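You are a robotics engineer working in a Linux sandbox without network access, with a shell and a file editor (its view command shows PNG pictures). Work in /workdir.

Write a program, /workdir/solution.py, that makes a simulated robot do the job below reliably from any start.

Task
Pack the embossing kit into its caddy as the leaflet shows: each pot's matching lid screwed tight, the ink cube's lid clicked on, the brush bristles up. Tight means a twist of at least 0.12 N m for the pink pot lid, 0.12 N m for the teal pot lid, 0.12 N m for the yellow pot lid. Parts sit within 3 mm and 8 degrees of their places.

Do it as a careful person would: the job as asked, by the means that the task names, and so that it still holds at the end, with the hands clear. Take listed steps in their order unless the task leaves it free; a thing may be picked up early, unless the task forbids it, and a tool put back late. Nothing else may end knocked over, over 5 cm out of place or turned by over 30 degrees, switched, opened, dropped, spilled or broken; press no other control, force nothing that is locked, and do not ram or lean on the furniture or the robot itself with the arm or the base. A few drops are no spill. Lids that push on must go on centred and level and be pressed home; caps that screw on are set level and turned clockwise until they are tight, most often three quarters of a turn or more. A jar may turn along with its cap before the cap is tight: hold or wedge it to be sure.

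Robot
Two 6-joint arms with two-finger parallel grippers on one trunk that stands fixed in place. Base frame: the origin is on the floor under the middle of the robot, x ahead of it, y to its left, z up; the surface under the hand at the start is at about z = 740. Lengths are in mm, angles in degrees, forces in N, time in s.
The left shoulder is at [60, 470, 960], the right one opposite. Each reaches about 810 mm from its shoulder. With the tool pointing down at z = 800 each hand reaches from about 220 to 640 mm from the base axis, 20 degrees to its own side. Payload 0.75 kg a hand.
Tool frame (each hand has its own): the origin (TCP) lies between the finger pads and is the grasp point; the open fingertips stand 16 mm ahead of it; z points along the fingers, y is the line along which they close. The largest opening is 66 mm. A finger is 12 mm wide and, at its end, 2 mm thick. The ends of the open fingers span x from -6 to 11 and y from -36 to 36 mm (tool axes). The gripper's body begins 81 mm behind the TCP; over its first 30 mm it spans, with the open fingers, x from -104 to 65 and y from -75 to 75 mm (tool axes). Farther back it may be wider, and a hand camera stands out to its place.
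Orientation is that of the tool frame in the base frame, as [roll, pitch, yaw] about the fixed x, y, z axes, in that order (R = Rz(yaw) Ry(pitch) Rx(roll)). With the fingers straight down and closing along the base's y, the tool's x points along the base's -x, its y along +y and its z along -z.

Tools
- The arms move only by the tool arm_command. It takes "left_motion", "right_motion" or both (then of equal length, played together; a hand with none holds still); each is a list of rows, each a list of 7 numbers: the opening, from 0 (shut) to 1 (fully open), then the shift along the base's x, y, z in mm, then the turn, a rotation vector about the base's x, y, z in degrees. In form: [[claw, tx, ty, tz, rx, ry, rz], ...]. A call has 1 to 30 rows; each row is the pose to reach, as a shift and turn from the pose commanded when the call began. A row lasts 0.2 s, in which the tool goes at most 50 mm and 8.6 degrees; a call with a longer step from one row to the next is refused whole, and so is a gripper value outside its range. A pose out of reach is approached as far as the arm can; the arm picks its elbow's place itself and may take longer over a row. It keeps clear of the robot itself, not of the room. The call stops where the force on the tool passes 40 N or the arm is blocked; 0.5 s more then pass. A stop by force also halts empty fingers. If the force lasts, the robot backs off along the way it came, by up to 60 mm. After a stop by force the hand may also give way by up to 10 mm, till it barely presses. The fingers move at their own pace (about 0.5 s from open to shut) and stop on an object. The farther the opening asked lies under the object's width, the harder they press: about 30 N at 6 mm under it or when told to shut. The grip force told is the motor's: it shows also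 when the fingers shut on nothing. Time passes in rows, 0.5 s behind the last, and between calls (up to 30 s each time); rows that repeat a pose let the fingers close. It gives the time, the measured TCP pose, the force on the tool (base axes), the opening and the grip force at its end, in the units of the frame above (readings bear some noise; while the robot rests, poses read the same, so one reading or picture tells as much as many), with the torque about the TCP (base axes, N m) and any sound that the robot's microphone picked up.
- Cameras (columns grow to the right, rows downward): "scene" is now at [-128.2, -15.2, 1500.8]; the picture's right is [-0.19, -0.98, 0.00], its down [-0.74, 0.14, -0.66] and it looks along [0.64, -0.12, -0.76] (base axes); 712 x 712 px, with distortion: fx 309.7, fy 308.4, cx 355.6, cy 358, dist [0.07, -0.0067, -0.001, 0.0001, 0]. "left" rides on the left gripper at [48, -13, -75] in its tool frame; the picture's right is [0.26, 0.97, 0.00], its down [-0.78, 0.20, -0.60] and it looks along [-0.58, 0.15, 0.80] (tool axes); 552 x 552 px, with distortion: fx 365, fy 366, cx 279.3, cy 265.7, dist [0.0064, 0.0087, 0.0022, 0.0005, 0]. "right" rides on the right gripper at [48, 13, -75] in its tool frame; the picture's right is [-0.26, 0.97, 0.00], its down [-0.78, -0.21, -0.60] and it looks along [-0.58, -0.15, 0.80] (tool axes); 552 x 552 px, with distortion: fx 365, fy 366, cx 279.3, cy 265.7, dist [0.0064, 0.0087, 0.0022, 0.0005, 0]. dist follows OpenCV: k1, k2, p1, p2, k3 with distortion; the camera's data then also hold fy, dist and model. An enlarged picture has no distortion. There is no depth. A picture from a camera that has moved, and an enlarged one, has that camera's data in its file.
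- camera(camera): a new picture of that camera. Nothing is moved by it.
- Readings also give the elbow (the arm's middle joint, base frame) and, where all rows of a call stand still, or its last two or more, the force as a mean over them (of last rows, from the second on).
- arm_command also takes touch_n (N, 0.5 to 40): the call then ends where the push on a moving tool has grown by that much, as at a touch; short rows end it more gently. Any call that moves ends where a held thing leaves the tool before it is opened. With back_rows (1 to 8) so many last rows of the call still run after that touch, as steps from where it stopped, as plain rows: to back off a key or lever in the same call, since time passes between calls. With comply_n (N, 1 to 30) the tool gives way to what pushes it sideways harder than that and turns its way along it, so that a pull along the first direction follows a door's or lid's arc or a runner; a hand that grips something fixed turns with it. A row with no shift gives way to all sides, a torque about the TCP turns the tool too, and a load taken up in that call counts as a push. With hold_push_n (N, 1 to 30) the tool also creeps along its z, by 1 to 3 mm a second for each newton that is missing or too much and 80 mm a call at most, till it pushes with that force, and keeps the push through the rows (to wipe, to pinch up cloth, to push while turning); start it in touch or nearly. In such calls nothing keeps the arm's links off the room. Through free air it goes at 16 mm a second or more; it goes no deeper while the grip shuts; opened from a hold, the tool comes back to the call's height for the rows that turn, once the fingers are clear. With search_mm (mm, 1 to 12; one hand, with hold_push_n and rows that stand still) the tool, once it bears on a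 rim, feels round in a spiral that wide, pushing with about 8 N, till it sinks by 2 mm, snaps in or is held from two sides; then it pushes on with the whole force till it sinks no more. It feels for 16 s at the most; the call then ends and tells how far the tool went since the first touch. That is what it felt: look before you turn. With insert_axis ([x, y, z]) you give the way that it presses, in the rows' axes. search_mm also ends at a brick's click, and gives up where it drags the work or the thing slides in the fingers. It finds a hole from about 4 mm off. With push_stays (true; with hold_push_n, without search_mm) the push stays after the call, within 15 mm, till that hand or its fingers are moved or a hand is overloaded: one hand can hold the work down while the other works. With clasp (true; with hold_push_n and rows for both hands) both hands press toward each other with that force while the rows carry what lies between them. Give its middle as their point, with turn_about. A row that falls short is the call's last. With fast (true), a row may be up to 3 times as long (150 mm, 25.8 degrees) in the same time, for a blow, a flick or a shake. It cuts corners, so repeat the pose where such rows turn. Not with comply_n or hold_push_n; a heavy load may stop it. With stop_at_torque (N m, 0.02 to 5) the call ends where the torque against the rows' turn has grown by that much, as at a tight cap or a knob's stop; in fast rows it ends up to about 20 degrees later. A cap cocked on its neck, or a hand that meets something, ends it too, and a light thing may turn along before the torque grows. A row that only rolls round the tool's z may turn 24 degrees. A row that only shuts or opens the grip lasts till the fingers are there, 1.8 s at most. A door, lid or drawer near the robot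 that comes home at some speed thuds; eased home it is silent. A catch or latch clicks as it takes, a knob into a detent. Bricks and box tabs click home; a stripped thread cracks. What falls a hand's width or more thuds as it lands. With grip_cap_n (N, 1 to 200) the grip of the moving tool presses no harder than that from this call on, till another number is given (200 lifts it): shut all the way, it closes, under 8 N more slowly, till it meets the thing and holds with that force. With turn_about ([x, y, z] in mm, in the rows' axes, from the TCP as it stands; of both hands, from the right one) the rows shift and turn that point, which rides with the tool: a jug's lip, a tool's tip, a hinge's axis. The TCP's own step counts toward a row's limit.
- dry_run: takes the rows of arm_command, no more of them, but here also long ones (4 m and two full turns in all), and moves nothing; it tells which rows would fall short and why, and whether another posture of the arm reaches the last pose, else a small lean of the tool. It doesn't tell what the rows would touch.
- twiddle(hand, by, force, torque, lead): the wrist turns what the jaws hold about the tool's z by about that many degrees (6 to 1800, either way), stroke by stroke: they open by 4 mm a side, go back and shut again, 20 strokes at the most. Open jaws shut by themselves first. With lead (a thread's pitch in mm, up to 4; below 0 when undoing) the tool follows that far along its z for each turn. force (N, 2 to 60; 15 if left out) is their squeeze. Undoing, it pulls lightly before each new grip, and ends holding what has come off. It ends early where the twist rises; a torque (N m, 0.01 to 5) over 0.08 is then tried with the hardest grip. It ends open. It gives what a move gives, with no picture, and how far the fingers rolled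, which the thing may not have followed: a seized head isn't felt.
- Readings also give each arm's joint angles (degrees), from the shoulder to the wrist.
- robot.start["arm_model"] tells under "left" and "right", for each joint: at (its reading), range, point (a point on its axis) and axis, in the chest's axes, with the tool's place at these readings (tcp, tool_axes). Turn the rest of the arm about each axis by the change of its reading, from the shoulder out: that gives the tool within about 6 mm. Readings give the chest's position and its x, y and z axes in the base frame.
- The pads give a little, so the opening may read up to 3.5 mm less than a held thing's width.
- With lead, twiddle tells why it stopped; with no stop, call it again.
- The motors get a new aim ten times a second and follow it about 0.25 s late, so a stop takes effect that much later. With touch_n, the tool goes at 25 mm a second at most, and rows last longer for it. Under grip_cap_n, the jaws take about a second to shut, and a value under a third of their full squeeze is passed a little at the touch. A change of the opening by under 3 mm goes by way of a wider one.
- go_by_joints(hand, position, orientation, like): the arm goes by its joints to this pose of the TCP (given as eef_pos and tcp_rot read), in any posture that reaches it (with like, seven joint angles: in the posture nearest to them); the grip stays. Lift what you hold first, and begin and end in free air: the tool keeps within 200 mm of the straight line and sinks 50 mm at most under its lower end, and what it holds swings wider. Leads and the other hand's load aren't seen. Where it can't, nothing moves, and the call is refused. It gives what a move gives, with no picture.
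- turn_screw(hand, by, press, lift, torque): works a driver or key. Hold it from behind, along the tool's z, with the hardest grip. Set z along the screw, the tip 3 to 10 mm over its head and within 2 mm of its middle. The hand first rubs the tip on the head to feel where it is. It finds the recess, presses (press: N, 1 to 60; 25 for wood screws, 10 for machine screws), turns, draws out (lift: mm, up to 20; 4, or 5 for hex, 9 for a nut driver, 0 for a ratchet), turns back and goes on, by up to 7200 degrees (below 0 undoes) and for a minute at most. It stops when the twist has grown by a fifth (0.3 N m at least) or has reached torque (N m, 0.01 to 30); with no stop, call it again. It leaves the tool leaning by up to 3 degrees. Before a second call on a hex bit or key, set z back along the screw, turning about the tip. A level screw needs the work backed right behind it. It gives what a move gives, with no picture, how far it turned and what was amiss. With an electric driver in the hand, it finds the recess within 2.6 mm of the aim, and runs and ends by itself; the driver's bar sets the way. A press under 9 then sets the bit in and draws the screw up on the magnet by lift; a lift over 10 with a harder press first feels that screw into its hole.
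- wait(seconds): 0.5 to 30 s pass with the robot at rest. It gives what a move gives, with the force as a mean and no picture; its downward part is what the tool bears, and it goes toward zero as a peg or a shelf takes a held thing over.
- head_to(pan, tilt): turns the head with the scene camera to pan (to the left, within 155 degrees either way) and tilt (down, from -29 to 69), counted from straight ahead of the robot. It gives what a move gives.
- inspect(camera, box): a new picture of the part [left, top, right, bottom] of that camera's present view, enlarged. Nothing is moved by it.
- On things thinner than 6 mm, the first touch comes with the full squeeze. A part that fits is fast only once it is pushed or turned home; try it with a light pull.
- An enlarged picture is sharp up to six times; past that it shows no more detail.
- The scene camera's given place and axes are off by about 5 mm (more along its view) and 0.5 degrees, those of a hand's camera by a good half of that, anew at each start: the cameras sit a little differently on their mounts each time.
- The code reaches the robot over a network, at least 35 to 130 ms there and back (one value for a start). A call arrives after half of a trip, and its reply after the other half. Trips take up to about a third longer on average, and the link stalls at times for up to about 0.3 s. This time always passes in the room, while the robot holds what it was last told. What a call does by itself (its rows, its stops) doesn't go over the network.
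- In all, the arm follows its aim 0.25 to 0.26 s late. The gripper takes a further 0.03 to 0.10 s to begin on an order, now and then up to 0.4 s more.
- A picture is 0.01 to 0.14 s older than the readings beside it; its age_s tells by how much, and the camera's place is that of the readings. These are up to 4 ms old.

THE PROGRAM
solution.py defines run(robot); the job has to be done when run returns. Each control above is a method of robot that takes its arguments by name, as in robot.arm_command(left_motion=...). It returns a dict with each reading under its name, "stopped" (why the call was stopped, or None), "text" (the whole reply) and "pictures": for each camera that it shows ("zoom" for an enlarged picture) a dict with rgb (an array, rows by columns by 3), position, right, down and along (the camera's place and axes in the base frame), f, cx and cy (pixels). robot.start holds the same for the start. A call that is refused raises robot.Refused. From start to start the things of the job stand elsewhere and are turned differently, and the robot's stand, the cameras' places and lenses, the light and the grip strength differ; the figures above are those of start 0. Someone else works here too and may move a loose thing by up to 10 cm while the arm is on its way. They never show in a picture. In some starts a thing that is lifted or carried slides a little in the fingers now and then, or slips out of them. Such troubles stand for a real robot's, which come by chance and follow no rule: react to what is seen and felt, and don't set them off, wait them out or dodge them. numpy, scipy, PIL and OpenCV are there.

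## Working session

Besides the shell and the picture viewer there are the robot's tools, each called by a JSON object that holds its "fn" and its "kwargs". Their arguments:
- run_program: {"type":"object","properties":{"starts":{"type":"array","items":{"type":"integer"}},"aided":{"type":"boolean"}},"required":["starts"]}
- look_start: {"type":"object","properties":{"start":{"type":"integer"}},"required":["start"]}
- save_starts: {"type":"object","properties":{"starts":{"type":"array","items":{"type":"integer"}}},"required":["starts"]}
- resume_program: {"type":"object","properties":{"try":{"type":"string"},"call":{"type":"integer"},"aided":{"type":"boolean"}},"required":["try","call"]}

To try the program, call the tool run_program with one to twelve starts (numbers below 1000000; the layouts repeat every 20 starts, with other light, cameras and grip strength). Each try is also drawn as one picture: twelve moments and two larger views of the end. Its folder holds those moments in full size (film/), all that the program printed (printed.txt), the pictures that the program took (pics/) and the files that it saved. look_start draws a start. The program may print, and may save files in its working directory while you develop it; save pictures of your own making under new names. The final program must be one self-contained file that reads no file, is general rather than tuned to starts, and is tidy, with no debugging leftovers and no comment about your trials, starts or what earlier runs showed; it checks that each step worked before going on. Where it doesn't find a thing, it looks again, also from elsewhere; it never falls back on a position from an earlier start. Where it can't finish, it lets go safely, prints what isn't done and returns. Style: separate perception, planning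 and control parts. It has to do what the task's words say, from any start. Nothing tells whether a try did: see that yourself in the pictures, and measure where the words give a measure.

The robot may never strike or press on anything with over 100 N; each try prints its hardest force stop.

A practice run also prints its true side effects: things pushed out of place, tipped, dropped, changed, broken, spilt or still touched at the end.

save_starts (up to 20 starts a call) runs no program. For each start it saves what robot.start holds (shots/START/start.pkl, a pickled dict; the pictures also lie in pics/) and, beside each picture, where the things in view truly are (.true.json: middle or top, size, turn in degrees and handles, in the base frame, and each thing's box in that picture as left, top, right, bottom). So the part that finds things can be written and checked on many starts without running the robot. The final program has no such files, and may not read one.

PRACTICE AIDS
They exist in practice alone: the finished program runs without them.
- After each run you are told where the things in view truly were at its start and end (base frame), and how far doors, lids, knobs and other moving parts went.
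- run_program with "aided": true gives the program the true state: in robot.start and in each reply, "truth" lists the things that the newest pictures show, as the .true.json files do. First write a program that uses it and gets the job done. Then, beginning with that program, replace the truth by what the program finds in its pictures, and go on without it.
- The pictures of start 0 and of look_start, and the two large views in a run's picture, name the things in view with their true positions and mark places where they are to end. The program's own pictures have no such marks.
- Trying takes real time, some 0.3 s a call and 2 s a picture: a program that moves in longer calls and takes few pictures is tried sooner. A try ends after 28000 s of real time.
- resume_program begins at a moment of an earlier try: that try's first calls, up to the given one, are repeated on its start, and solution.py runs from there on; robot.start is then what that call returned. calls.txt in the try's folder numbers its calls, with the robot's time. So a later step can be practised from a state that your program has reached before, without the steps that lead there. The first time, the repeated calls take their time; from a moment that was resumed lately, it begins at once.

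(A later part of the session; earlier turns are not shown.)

```bash
cd /workdir && cat src/e_eyes.py
```

```text
# ---------------------------------------------------------------- perception: the table and what is on it

class World:
    """What is believed to be where."""

    def __init__(self):
        self.platform = Thing("robot's platform", [Solid((430, 1250), 0, 95)])
        self.platform.frame = pose([-35, 0, TABLE + 47.5])
        self.board = Thing("board", [Solid((300, 720), 8.9, 9, SLATE)], [Solid((300, 720), 0, 9)])
        self.leaflet, self.caddy = Leaflet(), Caddy()
        basket = [Solid((180, 140), 50, 75, TEAL, weight=0), Solid((292, 224), 0, 50, WHITE)]
        self.basket = Thing("basket", basket, [Solid((300, 230), 0, 50), Solid(140, 50, 115)])
        self.stand = Thing("brush stand", [Solid((48, 48), 0, 22, RED), Solid(8, 22, 50, weight=0)])
        self.pots = [make_pot(name, colour) for name, colour in POWDERS.items()]
        self.lids = [make_lid(name, pot) for name, pot in zip(POWDERS, self.pots)]
        self.cube, self.brush = make_cube(), make_brush()
        self.cube_lid = make_cube_lid(self.cube)
        self.parts = [*self.pots, *self.lids, self.cube, self.cube_lid, self.brush]
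        self.things = [self.platform, self.board, self.leaflet, self.basket, self.caddy, self.stand, *self.parts]

    def besides(self, *things):
        return [thing for thing in self.things if thing not in things and thing.frame is not None]

    def distance(self, points, *ignored, table=True):
        """From each point to the table or the nearest thing on it, up to a hand's width."""
        flat = np.reshape(points, (-1, 3))
        nearest = np.minimum(flat[:, 2] - TABLE * table, 110)
        for thing in self.besides(*ignored):
            near = np.sum((flat - thing.frame[:3, 3]) ** 2, 1) < (thing.radius + nearest) ** 2
            if near.any():
                nearest[near] = np.minimum(nearest[near], thing.distance(flat[near]))
        return nearest.reshape(np.shape(points)[:-1])

    def ground(self, points, thing):
        """The height at which a thing would rest under each point."""
        height = np.full(np.shape(points)[:-1], TABLE)
        bases = [self.board, self.caddy] if thing in self.parts else [self.board] * (thing in (self.caddy, self.stand))
        for base in bases:
            over = np.all(np.abs(apply(inverse(base.frame), points))[..., :2] < base.hull[0].half[:2], -1)
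            height[over] = base.frame[2, 3] + base.height / 2
        if thing in self.parts and over.any():
            local = apply(inverse(self.caddy.frame), points) * [1, 1, 0]
            for hole in self.caddy.throats:
                height[hole.distance(local) < (-1 if thing.under else 2)] = self.caddy.frame[2, 3] + Caddy.FLOOR
        return height

    def riders(self, thing):
        """The parts that move along with a thing."""
        return [*filter(self.sits, self.parts)] if thing is self.caddy else []

    def move(self, thing, frame):
        for part in self.riders(thing):
            part.frame = frame @ inverse(thing.frame) @ part.frame
        thing.frame = frame

    def around(self, thing, frame):
        """What else would stand on the table if a thing were moved to a pose."""
        riders = [*map(copy.copy, self.riders(thing))]
        for part in riders:
            part.frame = frame @ inverse(thing.frame) @ part.frame
        return self.besides(thing, self.board, *self.riders(thing)) + riders

    def place_of(self, part):
        return self.caddy.frame @ pose(part.place)

    def sockets(self, thing):
        """The poses in which something holds the thing upright."""
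        sockets = []
        if thing in self.parts and self.caddy.frame is not None and (not thing.under or self.sits(thing.under)):
            sockets.append(self.place_of(thing))
        if thing is self.brush and self.stand.frame is not None:
            sockets.append(self.stand.frame @ pose(Z * (thing.height / 2 - 6.5)))
        return sockets

    def sits(self, part):
        """Whether a part is at its place, or a lid ready to be fastened there."""
        if part.frame is None or self.caddy.frame is None:
            return False
        off = inverse(part.nearest_like(self.place_of(part), part.frame)) @ part.frame
        angle = lean(off) if part.round else np.linalg.norm(turn_of(off))
        return np.hypot(*off[:2, 3]) < 3 and angle < 6 and abs(off[2, 3]) < (7 if part.under else 3)

    def covered(self, thing):
        """Whether a thing sits at its place and its lid, which would hide it, is not seen elsewhere."""
        return any(lid.frame is None or np.linalg.norm((lid.frame - self.place_of(lid))[:3, 3]) < 20
                   for lid in self.parts if lid.under is thing and self.sits(thing))

    def taken(self, frame, thing):
        """Whether a thing in this pose would lie inside another part."""
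        return any(other in self.parts and other.distance(frame[:3, 3]) < -7 for other in self.besides(thing))

    def settle(self, thing, fit):
        """Correct a fit by the knowledge that the thing stands in a socket or rests on the ground."""
        for socket in self.sockets(thing):
            play = spread_of([1, 1, 3 if thing.under else 1], [2, 2, 50 if thing.round else 2])
            socket = thing.nearest_like(socket, fit.frame)
            miss = step_between(fit.frame, socket)
            if miss @ np.linalg.solve(fit.spread + play, miss) < 20:
                fit.frame, fit.credit = fuse(fit.frame, fit.spread, socket, play), 0.22
                return fit
        sizes, axes = np.linalg.eigh(fit.spread[:3, :3])
        level = levelled(fit.frame, thing.round)
        flat = np.linalg.norm(step_between(fit.frame, level)) < np.clip(180 / thing.radius, 1.5, 6)
        frame = level if flat else fit.frame
        steps = np.arange(-90, 90, 0.25)
        points = apply(frame, thing.cage[::3]) + steps[:, None, None] * axes[:, 2]
        gaps = np.min(points[..., 2] - self.ground(points, thing), 1)
        costs = np.where((gaps > 4) & (thing is not self.caddy), 16, gaps ** 2) + steps ** 2 / sizes[2]
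        best = np.argmin(costs)
        if gaps[best] < 4:
            rest = nudged(frame, steps[best] * axes[:, 2] - gaps[best] * Z)
            fit.frame = fuse(fit.frame, fit.spread, rest, LYING_FLAT if flat else spread_of([50, 50, 2], 50))
        fit.doubt = costs[best] / 150
        fit.credit = 0.12 * self.bears(thing, fit.frame) + 0.06 * fit.frame[2, 2] + 0.04 * flat
        return fit

    def bears(self, thing, frame):
        """Whether a thing in this pose is propped up on all sides."""
        points = apply(frame, thing.cage)
        props = points[self.distance(points, thing) < 2.5] - frame[:3, 3]
        return len(props) > 0 and (props[:, :2] @ COMPASS.T).max(0).min() > 3


LYING_FLAT = spread_of([50, 50, 0.5], [0.2, 0.2, 50])
UPRIGHT = spread_of([50, 50, 0.1], [0.05, 0.05, 20])
STRAY = 170         # how far from the board parts are sought


def levelled(frame, rolls=False):
    """The frame turned to lie flat on its lowest face, or on its side if it rolls."""
    upmost = max([*frame[:3, :3].T, *-frame[:3, :3].T], key=lambda axis: axis[2])
    if rolls and abs(frame[2, 2]) < 0.7:
        upmost = unit(Z - frame[2, 2] * frame[:3, 2])
    return nudged(frame, np.r_[0, 0, 0, np.degrees(np.cross(upmost, Z))])


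def search(world, view, thing, attitudes, beyond=200):
    """Rough poses of a thing that may be anywhere in a view."""
    cell = min(1.5 * thing.radius, 130)
    spots = grid(np.arange(beyond, 850, cell), np.arange(-750, 550, cell), [TABLE])
    if thing in (world.caddy, *world.parts):
        spots = spots[world.board.distance(spots) < STRAY - cell * (thing is world.caddy)]
    spots[:, 2] = world.ground(spots, thing)
    riders = world.riders(thing)
    known = [apply(other.frame, other.cage) for other in world.besides(thing, world.board, world.caddy, *riders)]
    return likely_poses(view.without(known).blind_to(*(part.colour for part in riders)), thing, attitudes, spots, cell)


def best_fit(world, view, thing, guesses, leeway, rival=None):
    """The most credible fit near any of some poses, each tried both freely tilted and lying flat."""
    fits = [rival or Fit(None)]
    for guess in guesses:
        others = world.around(thing, guess)
        free = fit_thing(view, thing, guess, others, leeway)
        flat = fit_thing(view, thing, levelled(guess, thing.round), others, leeway, spread_of(12, [1, 1, 12]),
                         [levelled(free.frame, thing.round)], width=3)
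        for fit in (fit for fit in (flat, free) if fit.support and not world.taken(fit.frame, thing)):
            if thing in world.lids:
                fit.frame = by_its_hollow(view, fit.frame)
            fits.append(world.settle(thing, fit))
    return max(fits, key=lambda fit: fit.merit)


def find(world, view, thing, least_support=0.0):
    """The pose of a thing, where it is expected or else anywhere in the view; None if it isn't seen."""
    fit = best_fit(world, view, thing, [thing.frame] * (thing.frame is not None) + world.sockets(thing), 6)
    fit.credit += 0.05
    for attitudes, enough in zip((thing.attitudes(), *thing.fallen_attitudes()), (0.92, 0.92, 0.8)):
        if fit.merit < enough:
            fit = best_fit(world, view, thing, search(world, view, thing, attitudes), 3 + thing.radius / 6, fit)
    return fit.frame if fit.quality > FOUND and fit.support > least_support else None


def square_around(view, points, margin=4):
    """The square part of a picture that holds these points."""
    pixels, size = view.pixels(points), len(view.rgb)
    low, high = np.clip([pixels.min(0) - margin, pixels.max(0) + margin], 0, size)
    side = int(np.clip((high - low).max(), size / 6, size))
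    left, top = np.clip((low + high - side) / 2, 0, size - side).astype(int).tolist()
    return [left, top, left + side, top + side]


def stitched(tiles):
    """One picture from enlarged parts of the same camera's view."""
    focal = np.mean([tile["f"] for tile in tiles])
    corners = np.array([(np.array([[0], [len(tile["rgb"])]]) - [tile["cx"], tile["cy"]]) * focal / tile["f"]
                        for tile in tiles])
    centre = -corners[:, 0].min(0)
    width, height = (corners[:, 1].max(0) + centre).astype(int).tolist()
    rgb = np.zeros((height, width, 3), np.uint8)
    for tile, corner in zip(tiles, corners[:, 0]):
        cv2.warpAffine(np.ascontiguousarray(tile["rgb"]), np.c_[np.eye(2) * focal / tile["f"], corner + centre],
                       (width, height), rgb, borderMode=cv2.BORDER_TRANSPARENT)
    return dict(rgb=rgb, f=focal, cx=centre[0], cy=centre[1])


def balance_on_board(view, world):
    """The gains with which a picture shows the board, which covers most of the work area, in its usual colour."""
    board = world.board
    if board.frame is None:
        seen = view.rgb_at(grid(range(300, 600, 10), range(-450, 350, 10), [TABLE]))
    else:
        bare = in_view(view, board.frame, board.skin(Z * 1000), world.besides(board))
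        seen = view.rgb_at(apply(board.frame, bare[:, :3]))
    return view.gain * BOARD_RGB / np.median(seen, 0) if len(seen) > 15 else view.gain


class HeadCamera:
    """Finds and follows all things from above, while the arms are out of the way."""

    def __init__(self, robot, world):
        self.robot, self.world = robot, world
        picture = robot.start["pictures"]["scene"]
        self.given = pose_of_camera(picture)
        self.wide, self.gain = View(picture, self.given), np.ones(3)
        self.bearings = itertools.cycle([(-20, 45), (5, 55), (-8, 50)])

    def turn_aside(self):
        """Turn the head, for another view of the table."""
        pan, tilt = next(self.bearings)
        self.robot.head_to(pan=pan, tilt=tilt)
        picture = self.robot.camera(camera="scene")["pictures"]["scene"]
        correction, self.given = inverse(self.given) @ self.wide.frame, pose_of_camera(picture)
        self.wide = View(picture, self.given @ correction)

    def picture(self, *areas):
        return stitched([self.robot.inspect(camera="scene", box=square_around(self.wide, area))["pictures"]["zoom"]
                         for area in areas])

    def view(self, picture):
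        platform = self.world.platform
        return View(picture, self.wide.frame, self.gain).without([apply(platform.frame, platform.cage)])

    def find_large(self, view, thing, beyond=0):
        """Find one of the large things, which the black arms may partly hide, beyond some distance ahead."""
        world, view = self.world, view.blind_to(BLACK)
        fits = [fit_thing(view, thing, guess, world.besides(thing, world.board), 30, UPRIGHT)
                for guess in search(world, view, thing, thing.attitudes(), beyond)]
        best = max(fits, key=lambda fit: fit.support * fit.shown + 0.2 * fit.likeness, default=Fit(None))
        if best.support > 0.5:
            thing.frame = best.frame

    def look_round(self):
        """Find the large things, in a picture of the whole table."""
        world, picture = self.world, self.picture(grid((300, 850), (-750, 550), (TABLE, 800)))
        for _ in range(2):
            self.gain = balance_on_board(self.view(picture), world)
            self.find_large(self.view(picture), world.board)
        if world.board.frame is None:
            raise Setback("the board is not to be seen")
        self.level(self.look_closely())
        view = self.view(picture)
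        for thing in (world.leaflet, world.basket):
            self.find_large(view, thing, beyond=world.board.frame[0, 3] + 150)

    def look_closely(self):
        """A sharp view of the board and the table round it."""
        x, y = self.world.board.frame[:2, 3]
        return self.view(self.picture(*(grid((x - 170, x + 260), (y + at - 175, y + at + 175), [TABLE + 20])
                                        for at in (-350, 350, 0))))

    def level(self, view):
        """Correct the camera's pose so that it sees the board lie flat on the table."""
        board = self.world.board
        guesses = [nudged(board.frame, depth * unit(board.frame[:3, 3] - view.eye)) for depth in (0, -20, 20)]
        seen = max((fit_thing(view, board, guess, self.world.besides(board), 30, width=24) for guess in guesses),
                   key=lambda fit: fit.support).frame
        camera = nudged(view.frame, step_between(seen, levelled(seen)))
        board.frame = camera @ inverse(view.frame) @ seen
        rise = Z * (TABLE + board.height / 2 - board.frame[2, 3])
        board.frame = nudged(board.frame, rise)
        self.wide.frame = nudged(camera, rise)

    def find_caddy(self, view):
        frame = find(self.world, view.blind_to(BLACK), self.world.caddy, least_support=0.57)
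        if frame is None:
            raise Setback("the caddy is not to be seen")
        self.world.move(self.world.caddy, frame)

    def survey(self):
        """Bring the poses of the caddy and the parts up to date."""
        world, view = self.world, self.look_closely()
        self.find_caddy(view)
        things = [world.stand, *world.parts[::-1]]
        for _ in range(2):
            for thing in things:
                if not world.covered(thing):
                    thing.frame = find(world, view, thing)
            things = [thing for thing in things if thing.frame is None]
```

```bash
cd /workdir && cat src/g_plan.py
```

```text
# ---------------------------------------------------------------- planning

# Joint ranges that keep clear of the stops, the stretched elbow and the straight wrist.
LOWEST, HIGHEST = np.array([-170, -60, 27, -100, 19, -168]), np.array([170, 68, 150, 100, 120, 168])
DOWNWARD = np.diag([-1.0, 1, -1])
MOST_TILT = 62
SLACK = 13          # how much wider than a part the fingers open
BERTH = 10          # the room that is kept on the way
SAG = 14            # and the further room with a load, which may slide in the fingers
PIVOT = 6           # degrees by which a load may well turn in the fingers
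SKEW = 22           # degrees by which the closing fingers may have to turn a square part
STRIDE = 6          # degrees from one pose of a stroke to the next
DRAW = 35           # how far the caddy may be drawn nearer
AWKWARD = 6         # the cost of placing a part from which that is done
TAKING, LEAVING = 3, 6      # how far above its best height a part may be gripped, and let go
FISHING = 11                # and gripped if it has fallen into a hole


class Hold(NamedTuple):
    """A way to hold a part: with which arm, and the tool's pose in the part's frame."""
    part: Part
    reach: "Reach"
    grasp: np.ndarray
    cost: float = 0.0
    give: float = TAKING
    skew: float = 0.0

    @property
    def kind(self):
        return self.reach, self.grasp.tobytes()

    @property
    def gripped(self):
        """The part's pose once the fingers have closed on it."""
        return self.part.frame @ pose(rotation=turn(Z * self.skew))

    @property
    def cage(self):
        return apply(inverse(self.grasp), self.part.cage)


class Stroke(NamedTuple):
    """A way to turn a lid: with which arm, and through which poses relative to the lid's centre."""
    reach: "Reach"
    tools: list
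    cost: float


def grasp_at(part, pitch):
    """The tool's pose in a part's frame when it holds the part at a slant."""
    slant = np.radians(pitch)
    tip = np.array([PADS[0] + 3 * np.clip(2 * np.sin(slant), -1, 1), 0, FINGERTIP])
    pinch = tip - part.bite * np.array([np.sin(slant), 0, max(abs(np.cos(slant)), 0.75)])
    return pose(part.grip, turn(-Y * pitch) @ DOWNWARD) @ pose(-pinch)


def touch_at(lid, pitch, yaw=0):
    """The tool's pose in a lid's frame when both fingertips bear on its top at a slant."""
    tip = np.array([np.interp(pitch, [-1, 0, 1], [-1.6, 0, 8.4]), 0, FINGERTIP])
    return pose(-lid.foot, turn(Z * yaw) @ turn(-Y * pitch) @ DOWNWARD) @ pose(-tip)


def on_lid(lid, tools):
    return [nudged(tool, lid.frame[:3, 3]) for tool in tools]


def way_up(tool):
    """The steepest direction in which the open fingers slide off what is between them."""
    return unit(Z - tool[2, 1] * tool[:3, 1])


def raised(tool, height):
    return nudged(tool, way_up(tool) * height)


class Reach:
    """What one arm can get at, and by which way."""

    def __init__(self, world, model):
        self.world, self.model = world, model
        self.parked = model.joints(pose(model.chain.shoulder + [200, 0, 60], DOWNWARD))

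    def balls(self, gap, load=None):
        """Centres and radii of balls that cover the hand, in the tool frame."""
        balls = [(*corner, 0.8 + length / 15) for length in (0, 10, 22, 35, 50, 70) for side in (1, -1)
                 for corner in finger_corners(gap, side, length)[4:]]
        balls += [(x, y, -101, 30) for x in (-15, 15) for y in (-55, 0, 55)]
        balls += [(52, self.model.mount[1, 3], -82, 24), (-82, 0, -105, 38), (-50, 0, -125, 33),
                  (0, 0, -140, 53), (0, 0, -200, 53)]
        return np.array(balls + ([(*point, 2) for point in load.cage[::6]] if load else []))

    def room(self, tools, balls, *ignored):
        """The free distance round each ball at each pose of the tool."""
        return self.world.distance([apply(tool, balls[:, :3]) for tool in tools], *ignored) - balls[:, 3]

    def strain(self, tool):
        """How awkward a pose of the tool is for the arm; infinite if it can't be taken."""
        tilt = 180 - lean(tool)
        if tilt > MOST_TILT:
            return np.inf
        q = self.model.joints(tool)
        margins = np.minimum(q - LOWEST, HIGHEST - q) / [5, 2, 9, 8, 7, 8]
        if margins.min() < 0:
            return np.inf
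        tightness = 1.5 * np.exp(-margins) + 4 * np.exp(-3 * margins)
        return (tilt / 45) ** 2 + tightness.sum() + np.sum((q[[3, 5]] / 250) ** 2)

    def postures(self, tools, part, give):
        """The cost of each pose at a part, and that pose raised by up to so much until the hand is clear."""
        balls, rises = self.balls(part.width + SLACK), np.arange(0, give + 0.1, 0.75)
        for tool in tools:
            cost = self.strain(tool)
            if cost < np.inf:
                room = self.room([raised(tool, rise) for rise in (*rises, give + 4, 25)], balls, part)
                clear = room[:-2].min(1) > 0
                rise = rises[np.argmax(clear)]
                cost += rise / 6 + np.exp(-room[-2:].min() / 2.5) if clear.any() else np.inf
                tool = raised(tool, rise)
            yield cost, tool

    def posture(self, hold, frame, give, near=None):
        """The cost and the tool's pose of the best way to hold a part in a pose, preferably near another."""
        options = self.postures([frame @ like @ hold.grasp for like in hold.part.likes], hold.part, give)
        if near is not None:
            options = [(cost + np.linalg.norm(step_between(near, tool)[3:]) / 15, tool) for cost, tool in options]
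        return min(options, key=lambda option: option[0])

    def joints(self, tool):
        return np.clip(self.model.joints(tool), LOWEST - 3, HIGHEST + 1)

    def path(self, start, goal, gap, load=None, berth=BERTH):
        """Joint angles that lead up, across and down again, no higher than is needed."""
        ends, balls = [self.model.tool(start), self.model.tool(goal)], self.balls(gap, load)
        for level in min(end[2, 3] for end in ends) + np.arange(0, 330, 12):
            up, down = ([q, *(self.joints(raised(end, rise)) for rise in np.arange(level - end[2, 3], 0.1, -12)[::-1])]
                        for q, end in zip((start, goal), ends))
            across = np.linspace(up[-1], down[-1], int(np.abs((down[-1] - up[-1]) / [1, 1, 2, 3, 3, 6]).max()) + 2)
            if self.room(map(self.model.tool, across), balls).min() > berth:
                return np.array([*up, *across, *down[::-1]])
        raise Setback(f"the {self.model.side} hand has no free way")

    def viewpoint(self, tool, point, aside, gap, load=None):
        """Joint angles at which the hand, turned as in a pose, sees a point past its fingers and its load."""
        ahead, distance = (20, 110) if load else (2, 55)
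        for rise, more in grid((0, 25, 50), range(abs(aside), 150 + abs(aside), 10)):
            q = self.joints(pose(point + Z * rise, tool[:3, :3]) @ pose([-ahead, aside, -distance - more]))
            if self.room([self.model.tool(q)], self.balls(gap, load)).min() > BERTH + 4:
                return q
        raise Setback(f"the {self.model.side} hand has no place to look from")

    def lookouts(self, point, distance):
        """Joint angles from which the camera sees a point, each as unlike those before it as can be."""
        aiming = pose(-Z * distance, turn(-X * 14)) @ inverse(self.model.mount)
        tools = [pose(point, turn(Z * bearing) @ turn(Y * slant) @ DOWNWARD @ turn(Z * roll)) @ aiming
                 for bearing, slant, roll in grid(range(0, 360, 30), (5, 25, 45), range(0, 360, 30))]
        tools = sorted((tool for tool in tools if self.strain(tool) < 2), key=self.strain)
        rooms = self.room(tools, self.balls(OPENING)).min(1) if tools else []
        options = np.array([self.joints(tool) for tool, room in zip(tools, rooms) if room > 45])
        unlike = np.full(len(options), np.inf)
        for _ in options:
            q = options[np.argmax(unlike)]
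            unlike = np.minimum(unlike, np.linalg.norm((options - q) * [2, 2, 1, 1, 1, 0.6], axis=1))
            yield q

    def long_strokes(self, lid):
        """For each slant of the hand, its longest clockwise turn on a lid."""
        for pitch in range(-40, 60, 10):
            tools = [touch_at(lid, pitch, -yaw) for yaw in range(0, 360, STRIDE)]
            costs = np.array([cost for cost, _ in self.postures(on_lid(lid, tools), lid, 0)])
            joints = np.array([self.model.joints(tool) for tool in on_lid(lid, tools)])
            steps = np.roll(joints, -1, 0) - joints
            # The shoulder must not rise in such a stroke: its friction would upset the pressure on the lid.
            smooth = (costs + np.roll(costs, -1) < np.inf) & (np.abs(steps).max(1) < 18) & (steps[:, 1] > -0.2)
            runs = [np.argmin(np.roll(smooth, -first)) for first in range(len(tools))]
            strides = min(max(runs) - 1, 45)
            chosen = (np.argmax(runs) + (max(runs) - strides) // 2 + np.arange(strides + 1)) % len(tools)
            if strides > 2:
                cost = 1.2 * abs(pitch) + 5 * np.median(costs[chosen]) - min(strides * STRIDE, 100)
                yield Stroke(self, [tools[i] for i in chosen], cost)

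    def firm_strokes(self, lid):
        """Short turns in which the hand swings upright about the line from the shoulder to the lid.

        That levers the arm up against the friction of its joints, which about doubles the pressure on the lid.
        """
        x, y, z = unit(lid.frame[:3, 3] - self.model.chain.shoulder)
        bearing, yaws = np.degrees(np.arctan2(y, x)), np.arange(36, -1, -STRIDE)
        along = np.hypot(x, y) * np.cos(np.radians(yaws))
        for slant in range(15, 45, 5):
            sines = np.minimum(np.sin(np.radians(slant) - np.arcsin(z)) / np.hypot(along, z), 1)
            pitches = np.degrees(np.arcsin(sines) + np.arctan2(z, along))
            tools = [touch_at(lid, pitch, bearing + yaw) for yaw, pitch in zip(yaws, pitches)]
            cost = max(cost for cost, _ in self.postures(on_lid(lid, tools), lid, 0))
            stretch = max(62 - self.model.joints(on_lid(lid, tools)[0])[2], 0)
            if cost < np.inf:
                yield Stroke(self, tools, cost + stretch / 10 + abs(slant - 20) / 25)


def all_holds(part, reaches):
    """The ways to hold a part; those at a bad slant and those that have gone wrong before cost more."""
    holds = [Hold(part, reach, grasp_at(part, pitch), min(((pitch - part.pitch) / (25 if part.pitch else 90)) ** 2, 3))
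             for reach in reaches for pitch in range(-180, 180, 10)]
    return [hold._replace(cost=hold.cost + part.mishaps[hold.kind] ** 2 / 2) for hold in holds]


def usable(holds, frame, give):
    """Those holds that also work with the part in this pose, the cheapest first."""
    holds = [hold._replace(cost=hold.cost + hold.reach.posture(hold, frame, give)[0]) for hold in holds]
    return sorted((hold for hold in holds if hold.cost < np.inf), key=lambda hold: hold.cost)


def taking(part, reaches):
    """The holds that take a part from where it lies; if need be they grip it higher, or askew."""
    for give, skew in ((TAKING, 0), (FISHING, 0), (TAKING, SKEW), (TAKING, -SKEW)):
        holds = [hold._replace(give=give, skew=skew) for hold in all_holds(part, reaches)]
        holds = usable(holds, holds[0].gripped, give)
        if holds:
            break
    return holds


def placing(holds, place):
    """Those holds that put a part in its place, the cheapest first, with their risks counted in."""
    def with_risks(hold):
        lid_seen_edge_on = hold.part.under is not None and hold.grasp[2, 0] < -0.72
        pivoted = [hold._replace(grasp=hold.grasp @ about(PADS, Y * angle)) for angle in (-PIVOT, PIVOT)]
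        return hold._replace(cost=hold.cost + 4 * lid_seen_edge_on + 2 * (len(usable(pivoted, place, LEAVING)) < 2))

    return sorted(map(with_risks, usable(holds, place, LEAVING)), key=lambda hold: hold.cost)


def free_spots(world, part, reaches, count):
    """Bare spots of the board that lie well for some arms."""
    spots = apply(world.board.frame, grid(range(-110, 111, 20), range(-320, 321, 20), [world.board.height / 2]))
    room = world.distance(spots + Z * 10, world.board, part, table=False)
    span = np.array([np.linalg.norm((spots - reach.model.chain.shoulder)[:, :2], axis=1) for reach in reaches])
    merit = np.where(room > part.radius + 12, room - np.abs(span - 480).max(0) / 3, -np.inf)
    for _ in range(count):
        best = spots[np.argmax(merit)]
        if merit.max() > -np.inf:
            yield best
        merit[np.linalg.norm(spots - best, axis=1) < 50] = -np.inf


def rests_on(spots, part, tip):
    """The poses in which a part lies on some spots, tipped over by an angle."""
    yaws = range(0, 360 if tip == 90 else 1 if part.round else 90, 30)
    return [part.resting(spot, turn(Z * yaw) @ turn(Y * tip)) for spot in spots for yaw in yaws]


def route(world, reaches, part, holds, direct=True):
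    """The best of some holds, and where to set the part down on its way; None if it goes straight to its place."""
    if not holds:
        raise Setback(f"no hand can get at the {part.name}")
    place = world.place_of(part)
    moves = [(hold.cost, hold, None) for hold in placing(holds, place)[:1] if direct]
    if moves and moves[0][0] < 4:
        return moves[0][1:]
    every = all_holds(part, reaches)
    onward = placing(every, place)
    spots = [*free_spots(world, part, [holds[0].reach, onward[0].reach], 5)] if onward else []
    upright = world.sockets(part)[1:] if part is world.brush else rests_on(spots, part, 0)
    for rests in (upright, rests_on(spots[:3], part, 90)):
        for rest in rests:
            for arrival in usable(holds, rest, LEAVING)[:1]:
                moves += [(arrival.cost + hold.cost + 2, arrival, rest) for hold in usable(onward, rest, TAKING)[:1]]
        if moves:
            return min(moves, key=lambda move: move[0])[1:]
        onward += [hold for rest in upright[:2] for hold in usable(every, rest, LEAVING)]
    for rest in rests_on(spots, part, 90) + rests_on(spots, part, 180):
        for arrival in usable(holds, rest, LEAVING):
            return arrival, rest
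    raise Setback(f"the {part.name} can't be brought to its place")


def effort(world, reaches, part):
    """The cost of taking a part or that of placing it, whichever is higher. The brush needs one hold for both."""
    holds = taking(part, reaches)
    onward = placing(holds if part is world.brush else all_holds(part, reaches), world.place_of(part))
    return max(ways[0].cost if ways else 4 * AWKWARD for ways in (holds, onward))


def caddy_draw(world, reaches, part):
    """If a part or its place is hard to reach: a hold on a pot in the caddy, and the shift that helps most."""
    caddy, start, riders = world.caddy, world.caddy.frame, world.riders(world.caddy)
    handles = [top for top in (*world.pots, *world.lids)
               if top in riders and (top.fastened if top.under else not world.covered(top))]
    if not handles or effort(world, reaches, part) < AWKWARD:
        return None

    def efforts():
        return sum(effort(world, reaches, other) for other in {part, world.brush} if other.frame is not None)

    least, best = efforts() - 1, None
    for shift in DRAW * COMPASS[COMPASS[:, 0] < 0.1]:
        world.move(caddy, nudged(start, shift))
        room = world.distance(apply(caddy.frame, caddy.cage), world.board, caddy, *riders).min()
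        cost = efforts() if room > 4 and world.bears(caddy, caddy.frame) else np.inf
        if cost < least:
            least, best = cost, np.r_[shift, 0]
    world.move(caddy, start)
    holds = [hold for top in handles for hold in usable(all_holds(top, reaches), top.frame, TAKING)]
    return (min(holds, key=lambda hold: hold.cost), best) if holds and best is not None else None
```

{"fn": "run_program", "kwargs": {"starts": [164,165,166,167,168,169,170,171,177,183,188,191], "aided": false}}

```text
start 164: the program ran to its end; ended at 1312 s after 737 calls; force stops 0; side effects: none; picture: runs/066_start164/film.png
truly, at the start (base frame, mm): kit caddy middle [389.0, 7.0, 760.0], turned -18.0 degrees; pink powder pot middle [346.0, 259.0, 773.0], turned 163.0 degrees; teal powder pot middle [358.0, 142.0, 773.0], turned 0.0 degrees; yellow powder pot middle [467.0, 197.0, 773.0], turned -110.0 degrees; mini ink cube middle [554.0, -46.0, 763.0], turned 76.0 degrees; dusting brush middle [464.0, -339.0, 803.0], turned 92.0 degrees; pink pot lid middle [551.0, 33.0, 755.0], turned -102.0 degrees; teal pot lid middle [574.0, -119.0, 755.0], turned -108.0 degrees; yellow pot lid middle [369.0, -167.0, 755.0], turned 82.0 degrees; ink cube lid middle [331.0, -293.0, 755.0], turned -100.0 degrees; embossing kit project board middle [436.0, -25.0, 744.0], turned -88.0 degrees; brush stand middle [464.0, -339.0, 760.0], turned -88.0 degrees; embossing kit leaflet middle [744.0, -95.0, 873.0], turned -87.0 degrees
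truly, at the end (base frame, mm): kit caddy middle [389.0, 4.0, 760.0], turned -19.0 degrees; pink powder pot middle [333.0, 56.0, 780.0], turned 76.0 degrees; teal powder pot middle [399.0, 33.0, 780.0], turned -92.0 degrees; yellow powder pot middle [464.0, 11.0, 780.0], turned 72.0 degrees; mini ink cube middle [344.0, -15.0, 770.0], turned -109.0 degrees; dusting brush middle [444.0, -50.0, 805.0], turned 161.0 degrees; pink pot lid middle [333.0, 56.0, 801.0], turned 23.0 degrees; teal pot lid middle [399.0, 33.0, 801.0], turned 102.0 degrees; yellow pot lid middle [464.0, 11.0, 801.0], turned -37.0 degrees; ink cube lid middle [344.0, -15.0, 784.0], turned -19.0 degrees; brush stand middle [464.0, -339.0, 760.0], turned -88.0 degrees
The kit is packed.

start 165: the program ran to its end; ended at 1190 s after 652 calls; force stops 0; side effects: none; picture: runs/066_start165/film.png
truly, at the start (base frame, mm): kit caddy middle [413.0, -88.0, 760.0], turned -34.0 degrees; pink powder pot middle [415.0, 210.0, 773.0], turned 125.0 degrees; teal powder pot middle [397.0, 69.0, 773.0], turned 107.0 degrees; yellow powder pot middle [289.0, 164.0, 773.0], turned -66.0 degrees; mini ink cube middle [510.0, 206.0, 763.0], turned 116.0 degrees; dusting brush middle [420.0, -390.0, 803.0], turned 90.0 degrees; pink pot lid middle [465.0, -240.0, 755.0], turned 90.0 degrees; teal pot lid middle [337.0, -388.0, 755.0], turned 180.0 degrees; yellow pot lid middle [274.0, -304.0, 755.0], turned 133.0 degrees; ink cube lid middle [366.0, -455.0, 751.0], turned 103.0 degrees; embossing kit project board middle [405.0, -75.0, 744.0], turned -90.0 degrees; brush stand middle [420.0, -390.0, 760.0], turned -90.0 degrees; embossing kit leaflet middle [711.0, -31.0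, 873.0], turned -92.0 degrees
truly, at the end (base frame, mm): kit caddy middle [415.0, -79.0, 760.0], turned -32.0 degrees; pink powder pot middle [372.0, -14.0, 780.0], turned 66.0 degrees; teal powder pot middle [432.0, -53.0, 780.0], turned -45.0 degrees; yellow powder pot middle [491.0, -90.0, 780.0], turned 97.0 degrees; mini ink cube middle [367.0, -87.0, 770.0], turned 58.0 degrees; dusting brush middle [457.0, -144.0, 805.0], turned -137.0 degrees; pink pot lid middle [372.0, -14.0, 801.0], turned -68.0 degrees; teal pot lid middle [432.0, -53.0, 801.0], turned -78.0 degrees; yellow pot lid middle [491.0, -90.0, 801.0], turned -165.0 degrees; ink cube lid middle [367.0, -87.0, 784.0], turned -123.0 degrees; brush stand middle [420.0, -390.0, 760.0], turned -90.0 degrees; teal t-shirt middle [610.0, -578.0, 776.0], its own corners (two of the hem, then the upper outer ends) [[605.0, -498.0, 745.0], [613.0, -571.0, 745.0], [511.0, -627.0, 745.0], [686.0, -523.0, 745.0]], the middle of its top edge [586.0, -662.0, 749.0], 20% lying open; shirt basket middle [600.0, -574.0, 765.0], turned -180.0 degrees
The kit is packed.

start 166: the program ran to its end; ended at 1366 s after 785 calls; force stops 0; side effects: none; picture: runs/066_start166/film.png
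truly, at the start (base frame, mm): kit caddy middle [532.0, -91.0, 760.0], turned 106.0 degrees; pink powder pot middle [496.0, 233.0, 773.0], turned -97.0 degrees; teal powder pot middle [394.0, -41.0, 773.0], turned -9.0 degrees; yellow powder pot middle [622.0, 186.0, 773.0], turned -110.0 degrees; mini ink cube middle [509.0, 160.0, 763.0], turned -107.0 degrees; dusting brush middle [488.0, -436.0, 803.0], turned 88.0 degrees; pink pot lid middle [524.0, -354.0, 755.0], turned -118.0 degrees; teal pot lid middle [405.0, -462.0, 755.0], turned -41.0 degrees; yellow pot lid middle [580.0, -438.0, 755.0], turned -155.0 degrees; ink cube lid middle [381.0, -269.0, 755.0], turned -168.0 degrees; brush stand middle [488.0, -436.0, 760.0], turned -92.0 degrees; embossing kit project board middle [485.0, -121.0, 744.0], turned -92.0 degrees; embossing kit leaflet middle [772.0, -53.0, 873.0], turned -89.0 degrees
truly, at the end (base frame, mm): kit caddy middle [530.0, -98.0, 760.0], turned 105.0 degrees; pink powder pot middle [518.0, -173.0, 780.0], turned 88.0 degrees; teal powder pot middle [500.0, -106.0, 780.0], turned -97.0 degrees; yellow powder pot middle [482.0, -38.0, 780.0], turned 137.0 degrees; mini ink cube middle [572.0, -123.0, 770.0], turned -165.0 degrees; dusting brush middle [545.0, -22.0, 805.0], turned -167.0 degrees; pink pot lid middle [518.0, -173.0, 801.0], turned 67.0 degrees; teal pot lid middle [500.0, -106.0, 801.0], turned 102.0 degrees; yellow pot lid middle [482.0, -38.0, 801.0], turned -4.0 degrees; ink cube lid middle [572.0, -123.0, 784.0], turned -75.0 degrees; brush stand middle [487.0, -436.0, 760.0], turned -92.0 degrees
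Setback: the hand has no room at the ink cube
The kit is packed.

start 167: the program ran to its end; ended at 1140 s after 650 calls; force stops 0; side effects: none; picture: runs/066_start167/film.png
truly, at the start (base frame, mm): kit caddy middle [441.0, -21.0, 760.0], turned 153.0 degrees; pink powder pot middle [577.0, 166.0, 773.0], turned 43.0 degrees; teal powder pot middle [322.0, 183.0, 773.0], turned 145.0 degrees; yellow powder pot middle [432.0, 280.0, 773.0], turned 70.0 degrees; mini ink cube middle [619.0, 253.0, 760.0], turned -85.0 degrees; dusting brush middle [470.0, -340.0, 803.0], turned 90.0 degrees; pink pot lid middle [471.0, -269.0, 755.0], turned 163.0 degrees; teal pot lid middle [400.0, -225.0, 755.0], turned -142.0 degrees; yellow pot lid middle [587.0, -226.0, 755.0], turned -100.0 degrees; ink cube lid middle [459.0, -414.0, 746.0], turned 150.0 degrees; embossing kit project board middle [455.0, -25.0, 744.0], turned -90.0 degrees; brush stand middle [470.0, -340.0, 760.0], turned -90.0 degrees
truly, at the end (base frame, mm): kit caddy middle [436.0, -25.0, 760.0], turned 151.0 degrees; pink powder pot middle [482.0, -87.0, 780.0], turned -147.0 degrees; teal powder pot middle [420.0, -53.0, 780.0], turned -17.0 degrees; yellow powder pot middle [359.0, -18.0, 780.0], turned -59.0 degrees; mini ink cube middle [482.0, -14.0, 770.0], turned -119.0 degrees; dusting brush middle [390.0, 38.0, 805.0], turned -178.0 degrees; pink pot lid middle [482.0, -87.0, 801.0], turned 0.0 degrees; teal pot lid middle [420.0, -53.0, 801.0], turned 93.0 degrees; yellow pot lid middle [359.0, -18.0, 801.0], turned 120.0 degrees; ink cube lid middle [482.0, -14.0, 784.0], turned 151.0 degrees; brush stand middle [469.0, -340.0, 760.0], turned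 -90.0 degrees
The kit is packed.

start 168: the program ran to its end; ended at 1442 s after 877 calls; force stops 0; side effects: none; picture: runs/066_start168/film.png
truly, at the start (base frame, mm): kit caddy middle [501.0, -55.0, 760.0], turned -90.0 degrees; pink powder pot middle [344.0, -38.0, 773.0], turned -126.0 degrees; teal powder pot middle [403.0, 277.0, 773.0], turned 107.0 degrees; yellow powder pot middle [558.0, 274.0, 773.0], turned 51.0 degrees; mini ink cube middle [451.0, 210.0, 763.0], turned 37.0 degrees; dusting brush middle [484.0, -369.0, 803.0], turned 90.0 degrees; pink pot lid middle [501.0, -199.0, 755.0], turned 0.0 degrees; teal pot lid middle [478.0, -287.0, 755.0], turned -179.0 degrees; yellow pot lid middle [405.0, -245.0, 755.0], turned -159.0 degrees; ink cube lid middle [581.0, -366.0, 755.0], turned 154.0 degrees; embossing kit project board middle [469.0, -54.0, 744.0], turned -90.0 degrees; brush stand middle [484.0, -369.0, 760.0], turned -90.0 degrees
truly, at the end (base frame, mm): kit caddy middle [501.0, -47.0, 760.0], turned -91.0 degrees; pink powder pot middle [533.0, 23.0, 780.0], turned -128.0 degrees; teal powder pot middle [532.0, -47.0, 780.0], turned -79.0 degrees; yellow powder pot middle [530.0, -117.0, 780.0], turned -104.0 degrees; mini ink cube middle [469.0, -10.0, 770.0], turned 179.0 degrees; dusting brush middle [466.0, -116.0, 805.0], turned 132.0 degrees; pink pot lid middle [533.0, 23.0, 801.0], turned 160.0 degrees; teal pot lid middle [532.0, -47.0, 801.0], turned 89.0 degrees; yellow pot lid middle [530.0, -117.0, 801.0], turned 103.0 degrees; ink cube lid middle [469.0, -10.0, 785.0], turned -91.0 degrees; brush stand middle [482.0, -370.0, 760.0], turned -90.0 degrees
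The kit is packed.

start 169: the program ran to its end; ended at 1227 s after 713 calls; force stops 0; side effects: none; picture: runs/066_start169/film.png
truly, at the start (base frame, mm): kit caddy middle [437.0, -25.0, 760.0], turned -90.0 degrees; pink powder pot middle [511.0, 384.0, 760.0], turned 178.0 degrees; teal powder pot middle [434.0, 306.0, 773.0], turned -12.0 degrees; yellow powder pot middle [543.0, 239.0, 773.0], turned 176.0 degrees; mini ink cube middle [337.0, 240.0, 763.0], turned 159.0 degrees; dusting brush middle [420.0, -340.0, 803.0], turned 90.0 degrees; pink pot lid middle [282.0, -432.0, 746.0], turned -177.0 degrees; teal pot lid middle [313.0, -102.0, 755.0], turned 58.0 degrees; yellow pot lid middle [513.0, -276.0, 755.0], turned 35.0 degrees; ink cube lid middle [287.0, -232.0, 755.0], turned -71.0 degrees; embossing kit project board middle [405.0, -25.0, 744.0], turned -90.0 degrees; brush stand middle [420.0, -340.0, 760.0], turned -90.0 degrees
truly, at the end (base frame, mm): kit caddy middle [427.0, -24.0, 760.0], turned -89.0 degrees; pink powder pot middle [457.0, 47.0, 780.0], turned -51.0 degrees; teal powder pot middle [458.0, -23.0, 780.0], turned -58.0 degrees; yellow powder pot middle [459.0, -94.0, 780.0], turned 94.0 degrees; mini ink cube middle [394.0, 13.0, 770.0], turned 91.0 degrees; dusting brush middle [395.0, -94.0, 805.0], turned 91.0 degrees; pink pot lid middle [457.0, 47.0, 801.0], turned 176.0 degrees; teal pot lid middle [458.0, -23.0, 801.0], turned 145.0 degrees; yellow pot lid middle [459.0, -94.0, 801.0], turned -125.0 degrees; ink cube lid middle [394.0, 13.0, 784.0], turned 90.0 degrees; brush stand middle [420.0, -340.0, 760.0], turned -90.0 degrees; teal t-shirt middle [609.0, -528.0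, 776.0], its own corners (two of the hem, then the upper outer ends) [[605.0, -449.0, 745.0], [613.0, -521.0, 745.0], [511.0, -577.0, 745.0], [686.0, -473.0, 745.0]], the middle of its top edge [586.0, -612.0, 749.0], 20% lying open; shirt basket middle [600.0, -525.0, 765.0], turned -180.0 degrees
The kit is packed.

start 170: the program ran to its end; ended at 1447 s after 826 calls; force stops 0; side effects: none; picture: runs/066_start170/film.png
truly, at the start (base frame, mm): kit caddy middle [488.0, 63.0, 760.0], turned -110.0 degrees; pink powder pot middle [311.0, 185.0, 773.0], turned 157.0 degrees; teal powder pot middle [540.0, 349.0, 769.0], turned -69.0 degrees; yellow powder pot middle [508.0, 246.0, 773.0], turned -163.0 degrees; mini ink cube middle [417.0, 294.0, 763.0], turned 16.0 degrees; dusting brush middle [431.0, -338.0, 803.0], turned 87.0 degrees; pink pot lid middle [579.0, -309.0, 752.0], turned 132.0 degrees; teal pot lid middle [319.0, -13.0, 755.0], turned -51.0 degrees; yellow pot lid middle [323.0, -184.0, 755.0], turned -21.0 degrees; ink cube lid middle [309.0, -102.0, 755.0], turned -59.0 degrees; embossing kit project board middle [432.0, -23.0, 744.0], turned -93.0 degrees; brush stand middle [431.0, -338.0, 760.0], turned -93.0 degrees; embossing kit leaflet middle [732.0, -128.0, 873.0], turned -91.0 degrees
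truly, at the end (base frame, mm): kit caddy middle [487.0, 57.0, 760.0], turned -111.0 degrees; pink powder pot middle [541.0, 112.0, 780.0], turned -169.0 degrees; teal powder pot middle [516.0, 47.0, 780.0], turned 73.0 degrees; yellow powder pot middle [491.0, -19.0, 780.0], turned 74.0 degrees; mini ink cube middle [470.0, 103.0, 770.0], turned -21.0 degrees; dusting brush middle [431.0, 4.0, 805.0], turned -172.0 degrees; pink pot lid middle [541.0, 112.0, 801.0], turned -4.0 degrees; teal pot lid middle [516.0, 47.0, 801.0], turned 79.0 degrees; yellow pot lid middle [491.0, -19.0, 801.0], turned -85.0 degrees; ink cube lid middle [470.0, 103.0, 784.0], turned -21.0 degrees; brush stand middle [430.0, -339.0, 760.0], turned -93.0 degrees
Setback: the pink pot is not where it was
The kit is packed.

start 171: the program ran to its end; ended at 1634 s after 1001 calls; force stops 0; side effects: none; picture: runs/066_start171/film.png
truly, at the start (base frame, mm): kit caddy middle [512.0, 23.0, 760.0], turned -90.0 degrees; pink powder pot middle [368.0, 97.0, 773.0], turned 22.0 degrees; teal powder pot middle [485.0, 169.0, 773.0], turned -90.0 degrees; yellow powder pot middle [494.0, 311.0, 773.0], turned -112.0 degrees; mini ink cube middle [402.0, 280.0, 763.0], turned 141.0 degrees; dusting brush middle [498.0, -293.0, 803.0], turned 90.0 degrees; pink pot lid middle [350.0, -92.0, 755.0], turned -33.0 degrees; teal pot lid middle [382.0, 24.0, 755.0], turned 134.0 degrees; yellow pot lid middle [414.0, -299.0, 755.0], turned 120.0 degrees; ink cube lid middle [620.0, -169.0, 755.0], turned -176.0 degrees; embossing kit project board middle [480.0, 22.0, 744.0], turned -90.0 degrees; brush stand middle [498.0, -293.0, 760.0], turned -90.0 degrees
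truly, at the end (base frame, mm): kit caddy middle [507.0, 22.0, 760.0], turned -90.0 degrees; pink powder pot middle [538.0, 92.0, 780.0], turned 141.0 degrees; teal powder pot middle [538.0, 22.0, 780.0], turned -115.0 degrees; yellow powder pot middle [539.0, -49.0, 780.0], turned 112.0 degrees; mini ink cube middle [475.0, 57.0, 770.0], turned 90.0 degrees; dusting brush middle [475.0, -48.0, 805.0], turned 165.0 degrees; pink pot lid middle [538.0, 92.0, 801.0], turned 139.0 degrees; teal pot lid middle [538.0, 22.0, 801.0], turned 49.0 degrees; yellow pot lid middle [539.0, -49.0, 801.0], turned 62.0 degrees; ink cube lid middle [475.0, 57.0, 784.0], turned -180.0 degrees; brush stand middle [494.0, -294.0, 760.0], turned -90.0 degrees
Setback: the pink pot is not where it was
The kit is packed.

start 177: the program ran to its end; ended at 1475 s after 894 calls; force stops 0; side effects: none; picture: runs/066_start177/film.png
truly, at the start (base frame, mm): kit caddy middle [532.0, -28.0, 760.0], turned 91.0 degrees; pink powder pot middle [573.0, 191.0, 773.0], turned -91.0 degrees; teal powder pot middle [427.0, 59.0, 773.0], turned -79.0 degrees; yellow powder pot middle [398.0, -63.0, 773.0], turned 82.0 degrees; mini ink cube middle [430.0, 257.0, 763.0], turned 147.0 degrees; dusting brush middle [457.0, -334.0, 803.0], turned 88.0 degrees; pink pot lid middle [316.0, -222.0, 755.0], turned -45.0 degrees; teal pot lid middle [545.0, -347.0, 755.0], turned 74.0 degrees; yellow pot lid middle [521.0, -198.0, 755.0], turned -84.0 degrees; ink cube lid middle [404.0, -160.0, 755.0], turned -54.0 degrees; brush stand middle [457.0, -334.0, 760.0], turned -92.0 degrees; embossing kit project board middle [451.0, -19.0, 744.0], turned -92.0 degrees
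truly, at the end (base frame, mm): kit caddy middle [533.0, -25.0, 760.0], turned 91.0 degrees; pink powder pot middle [504.0, -95.0, 780.0], turned -175.0 degrees; teal powder pot middle [501.0, -26.0, 780.0], turned -154.0 degrees; yellow powder pot middle [500.0, 44.0, 780.0], turned -39.0 degrees; mini ink cube middle [566.0, -60.0, 770.0], turned 1.0 degrees; dusting brush middle [564.0, 46.0, 805.0], turned -176.0 degrees; pink pot lid middle [504.0, -95.0, 801.0], turned 173.0 degrees; teal pot lid middle [501.0, -26.0, 801.0], turned -135.0 degrees; yellow pot lid middle [500.0, 44.0, 801.0], turned -16.0 degrees; ink cube lid middle [566.0, -60.0, 784.0], turned 2.0 degrees; brush stand middle [456.0, -334.0, 760.0], turned -92.0 degrees
The kit is packed.

start 183: the program ran to its end; ended at 1176 s after 665 calls; force stops 0; side effects: none; picture: runs/066_start183/film.png
truly, at the start (base frame, mm): kit caddy middle [463.0, 40.0, 760.0], turned 92.0 degrees; pink powder pot middle [421.0, 282.0, 773.0], turned 116.0 degrees; teal powder pot middle [613.0, 256.0, 768.0], turned 171.0 degrees; yellow powder pot middle [525.0, 392.0, 764.0], turned 125.0 degrees; mini ink cube middle [328.0, 83.0, 763.0], turned -83.0 degrees; dusting brush middle [472.0, -319.0, 803.0], turned 91.0 degrees; pink pot lid middle [581.0, -110.0, 755.0], turned 73.0 degrees; teal pot lid middle [423.0, -413.0, 746.0], turned 50.0 degrees; yellow pot lid middle [360.0, -260.0, 755.0], turned 91.0 degrees; ink cube lid middle [581.0, -223.0, 755.0], turned -106.0 degrees; embossing kit project board middle [451.0, -4.0, 744.0], turned -89.0 degrees; brush stand middle [472.0, -319.0, 760.0], turned -89.0 degrees
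truly, at the end (base frame, mm): kit caddy middle [459.0, 39.0, 760.0], turned 90.0 degrees; pink powder pot middle [429.0, -32.0, 780.0], turned -31.0 degrees; teal powder pot middle [427.0, 39.0, 780.0], turned 101.0 degrees; yellow powder pot middle [427.0, 109.0, 780.0], turned -25.0 degrees; mini ink cube middle [493.0, 4.0, 770.0], turned -180.0 degrees; dusting brush middle [491.0, 110.0, 805.0], turned 16.0 degrees; pink pot lid middle [429.0, -32.0, 801.0], turned -74.0 degrees; teal pot lid middle [427.0, 39.0, 801.0], turned 56.0 degrees; yellow pot lid middle [427.0, 109.0, 801.0], turned 30.0 degrees; ink cube lid middle [493.0, 4.0, 784.0], turned -180.0 degrees; brush stand middle [472.0, -319.0, 760.0], turned -89.0 degrees
Setback: the teal lid is not where it was
The kit is packed.

start 188: the program ran to its end; ended at 1449 s after 856 calls; force stops 0; side effects: none; picture: runs/066_start188/film.png
truly, at the start (base frame, mm): kit caddy middle [501.0, -55.0, 760.0], turned -90.0 degrees; pink powder pot middle [344.0, -38.0, 773.0], turned -126.0 degrees; teal powder pot middle [403.0, 277.0, 773.0], turned 107.0 degrees; yellow powder pot middle [558.0, 274.0, 773.0], turned 51.0 degrees; mini ink cube middle [451.0, 210.0, 763.0], turned 37.0 degrees; dusting brush middle [484.0, -369.0, 803.0], turned 90.0 degrees; pink pot lid middle [501.0, -199.0, 755.0], turned 0.0 degrees; teal pot lid middle [478.0, -287.0, 755.0], turned -179.0 degrees; yellow pot lid middle [405.0, -245.0, 755.0], turned -159.0 degrees; ink cube lid middle [581.0, -366.0, 755.0], turned 154.0 degrees; brush stand middle [484.0, -369.0, 760.0], turned -90.0 degrees; embossing kit project board middle [469.0, -54.0, 744.0], turned -90.0 degrees
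truly, at the end (base frame, mm): kit caddy middle [497.0, -55.0, 760.0], turned -90.0 degrees; pink powder pot middle [528.0, 15.0, 780.0], turned -166.0 degrees; teal powder pot middle [528.0, -55.0, 780.0], turned 73.0 degrees; yellow powder pot middle [527.0, -126.0, 780.0], turned -115.0 degrees; mini ink cube middle [464.0, -18.0, 770.0], turned 180.0 degrees; dusting brush middle [463.0, -125.0, 805.0], turned 148.0 degrees; pink pot lid middle [528.0, 15.0, 801.0], turned 123.0 degrees; teal pot lid middle [528.0, -55.0, 801.0], turned 98.0 degrees; yellow pot lid middle [527.0, -126.0, 801.0], turned -20.0 degrees; ink cube lid middle [464.0, -18.0, 784.0], turned -90.0 degrees; brush stand middle [482.0, -370.0, 760.0], turned -90.0 degrees
The kit is packed.

start 191: the program ran to its end; ended at 1671 s after 1004 calls; force stops 0; side effects: none; picture: runs/066_start191/film.png
truly, at the start (base frame, mm): kit caddy middle [512.0, 23.0, 760.0], turned -90.0 degrees; pink powder pot middle [368.0, 97.0, 773.0], turned 22.0 degrees; teal powder pot middle [485.0, 169.0, 773.0], turned -90.0 degrees; yellow powder pot middle [494.0, 311.0, 773.0], turned -112.0 degrees; mini ink cube middle [402.0, 280.0, 763.0], turned 141.0 degrees; dusting brush middle [498.0, -293.0, 803.0], turned 90.0 degrees; pink pot lid middle [350.0, -92.0, 755.0], turned -33.0 degrees; teal pot lid middle [382.0, 24.0, 755.0], turned 134.0 degrees; yellow pot lid middle [414.0, -299.0, 755.0], turned 120.0 degrees; ink cube lid middle [620.0, -169.0, 755.0], turned -176.0 degrees; embossing kit project board middle [480.0, 22.0, 744.0], turned -90.0 degrees; brush stand middle [498.0, -293.0, 760.0], turned -90.0 degrees
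truly, at the end (base frame, mm): kit caddy middle [510.0, 28.0, 760.0], turned -90.0 degrees; pink powder pot middle [541.0, 99.0, 780.0], turned -4.0 degrees; teal powder pot middle [541.0, 28.0, 780.0], turned 178.0 degrees; yellow powder pot middle [540.0, -41.0, 780.0], turned 98.0 degrees; mini ink cube middle [477.0, 64.0, 770.0], turned 0.0 degrees; dusting brush middle [477.0, -42.0, 805.0], turned 160.0 degrees; pink pot lid middle [541.0, 99.0, 801.0], turned 169.0 degrees; teal pot lid middle [541.0, 28.0, 801.0], turned -15.0 degrees; yellow pot lid middle [540.0, -41.0, 801.0], turned 162.0 degrees; ink cube lid middle [477.0, 64.0, 784.0], turned -91.0 degrees; brush stand middle [496.0, -293.0, 760.0], turned -89.0 degrees
Setback: the yellow lid is not where it was
The kit is packed.
```

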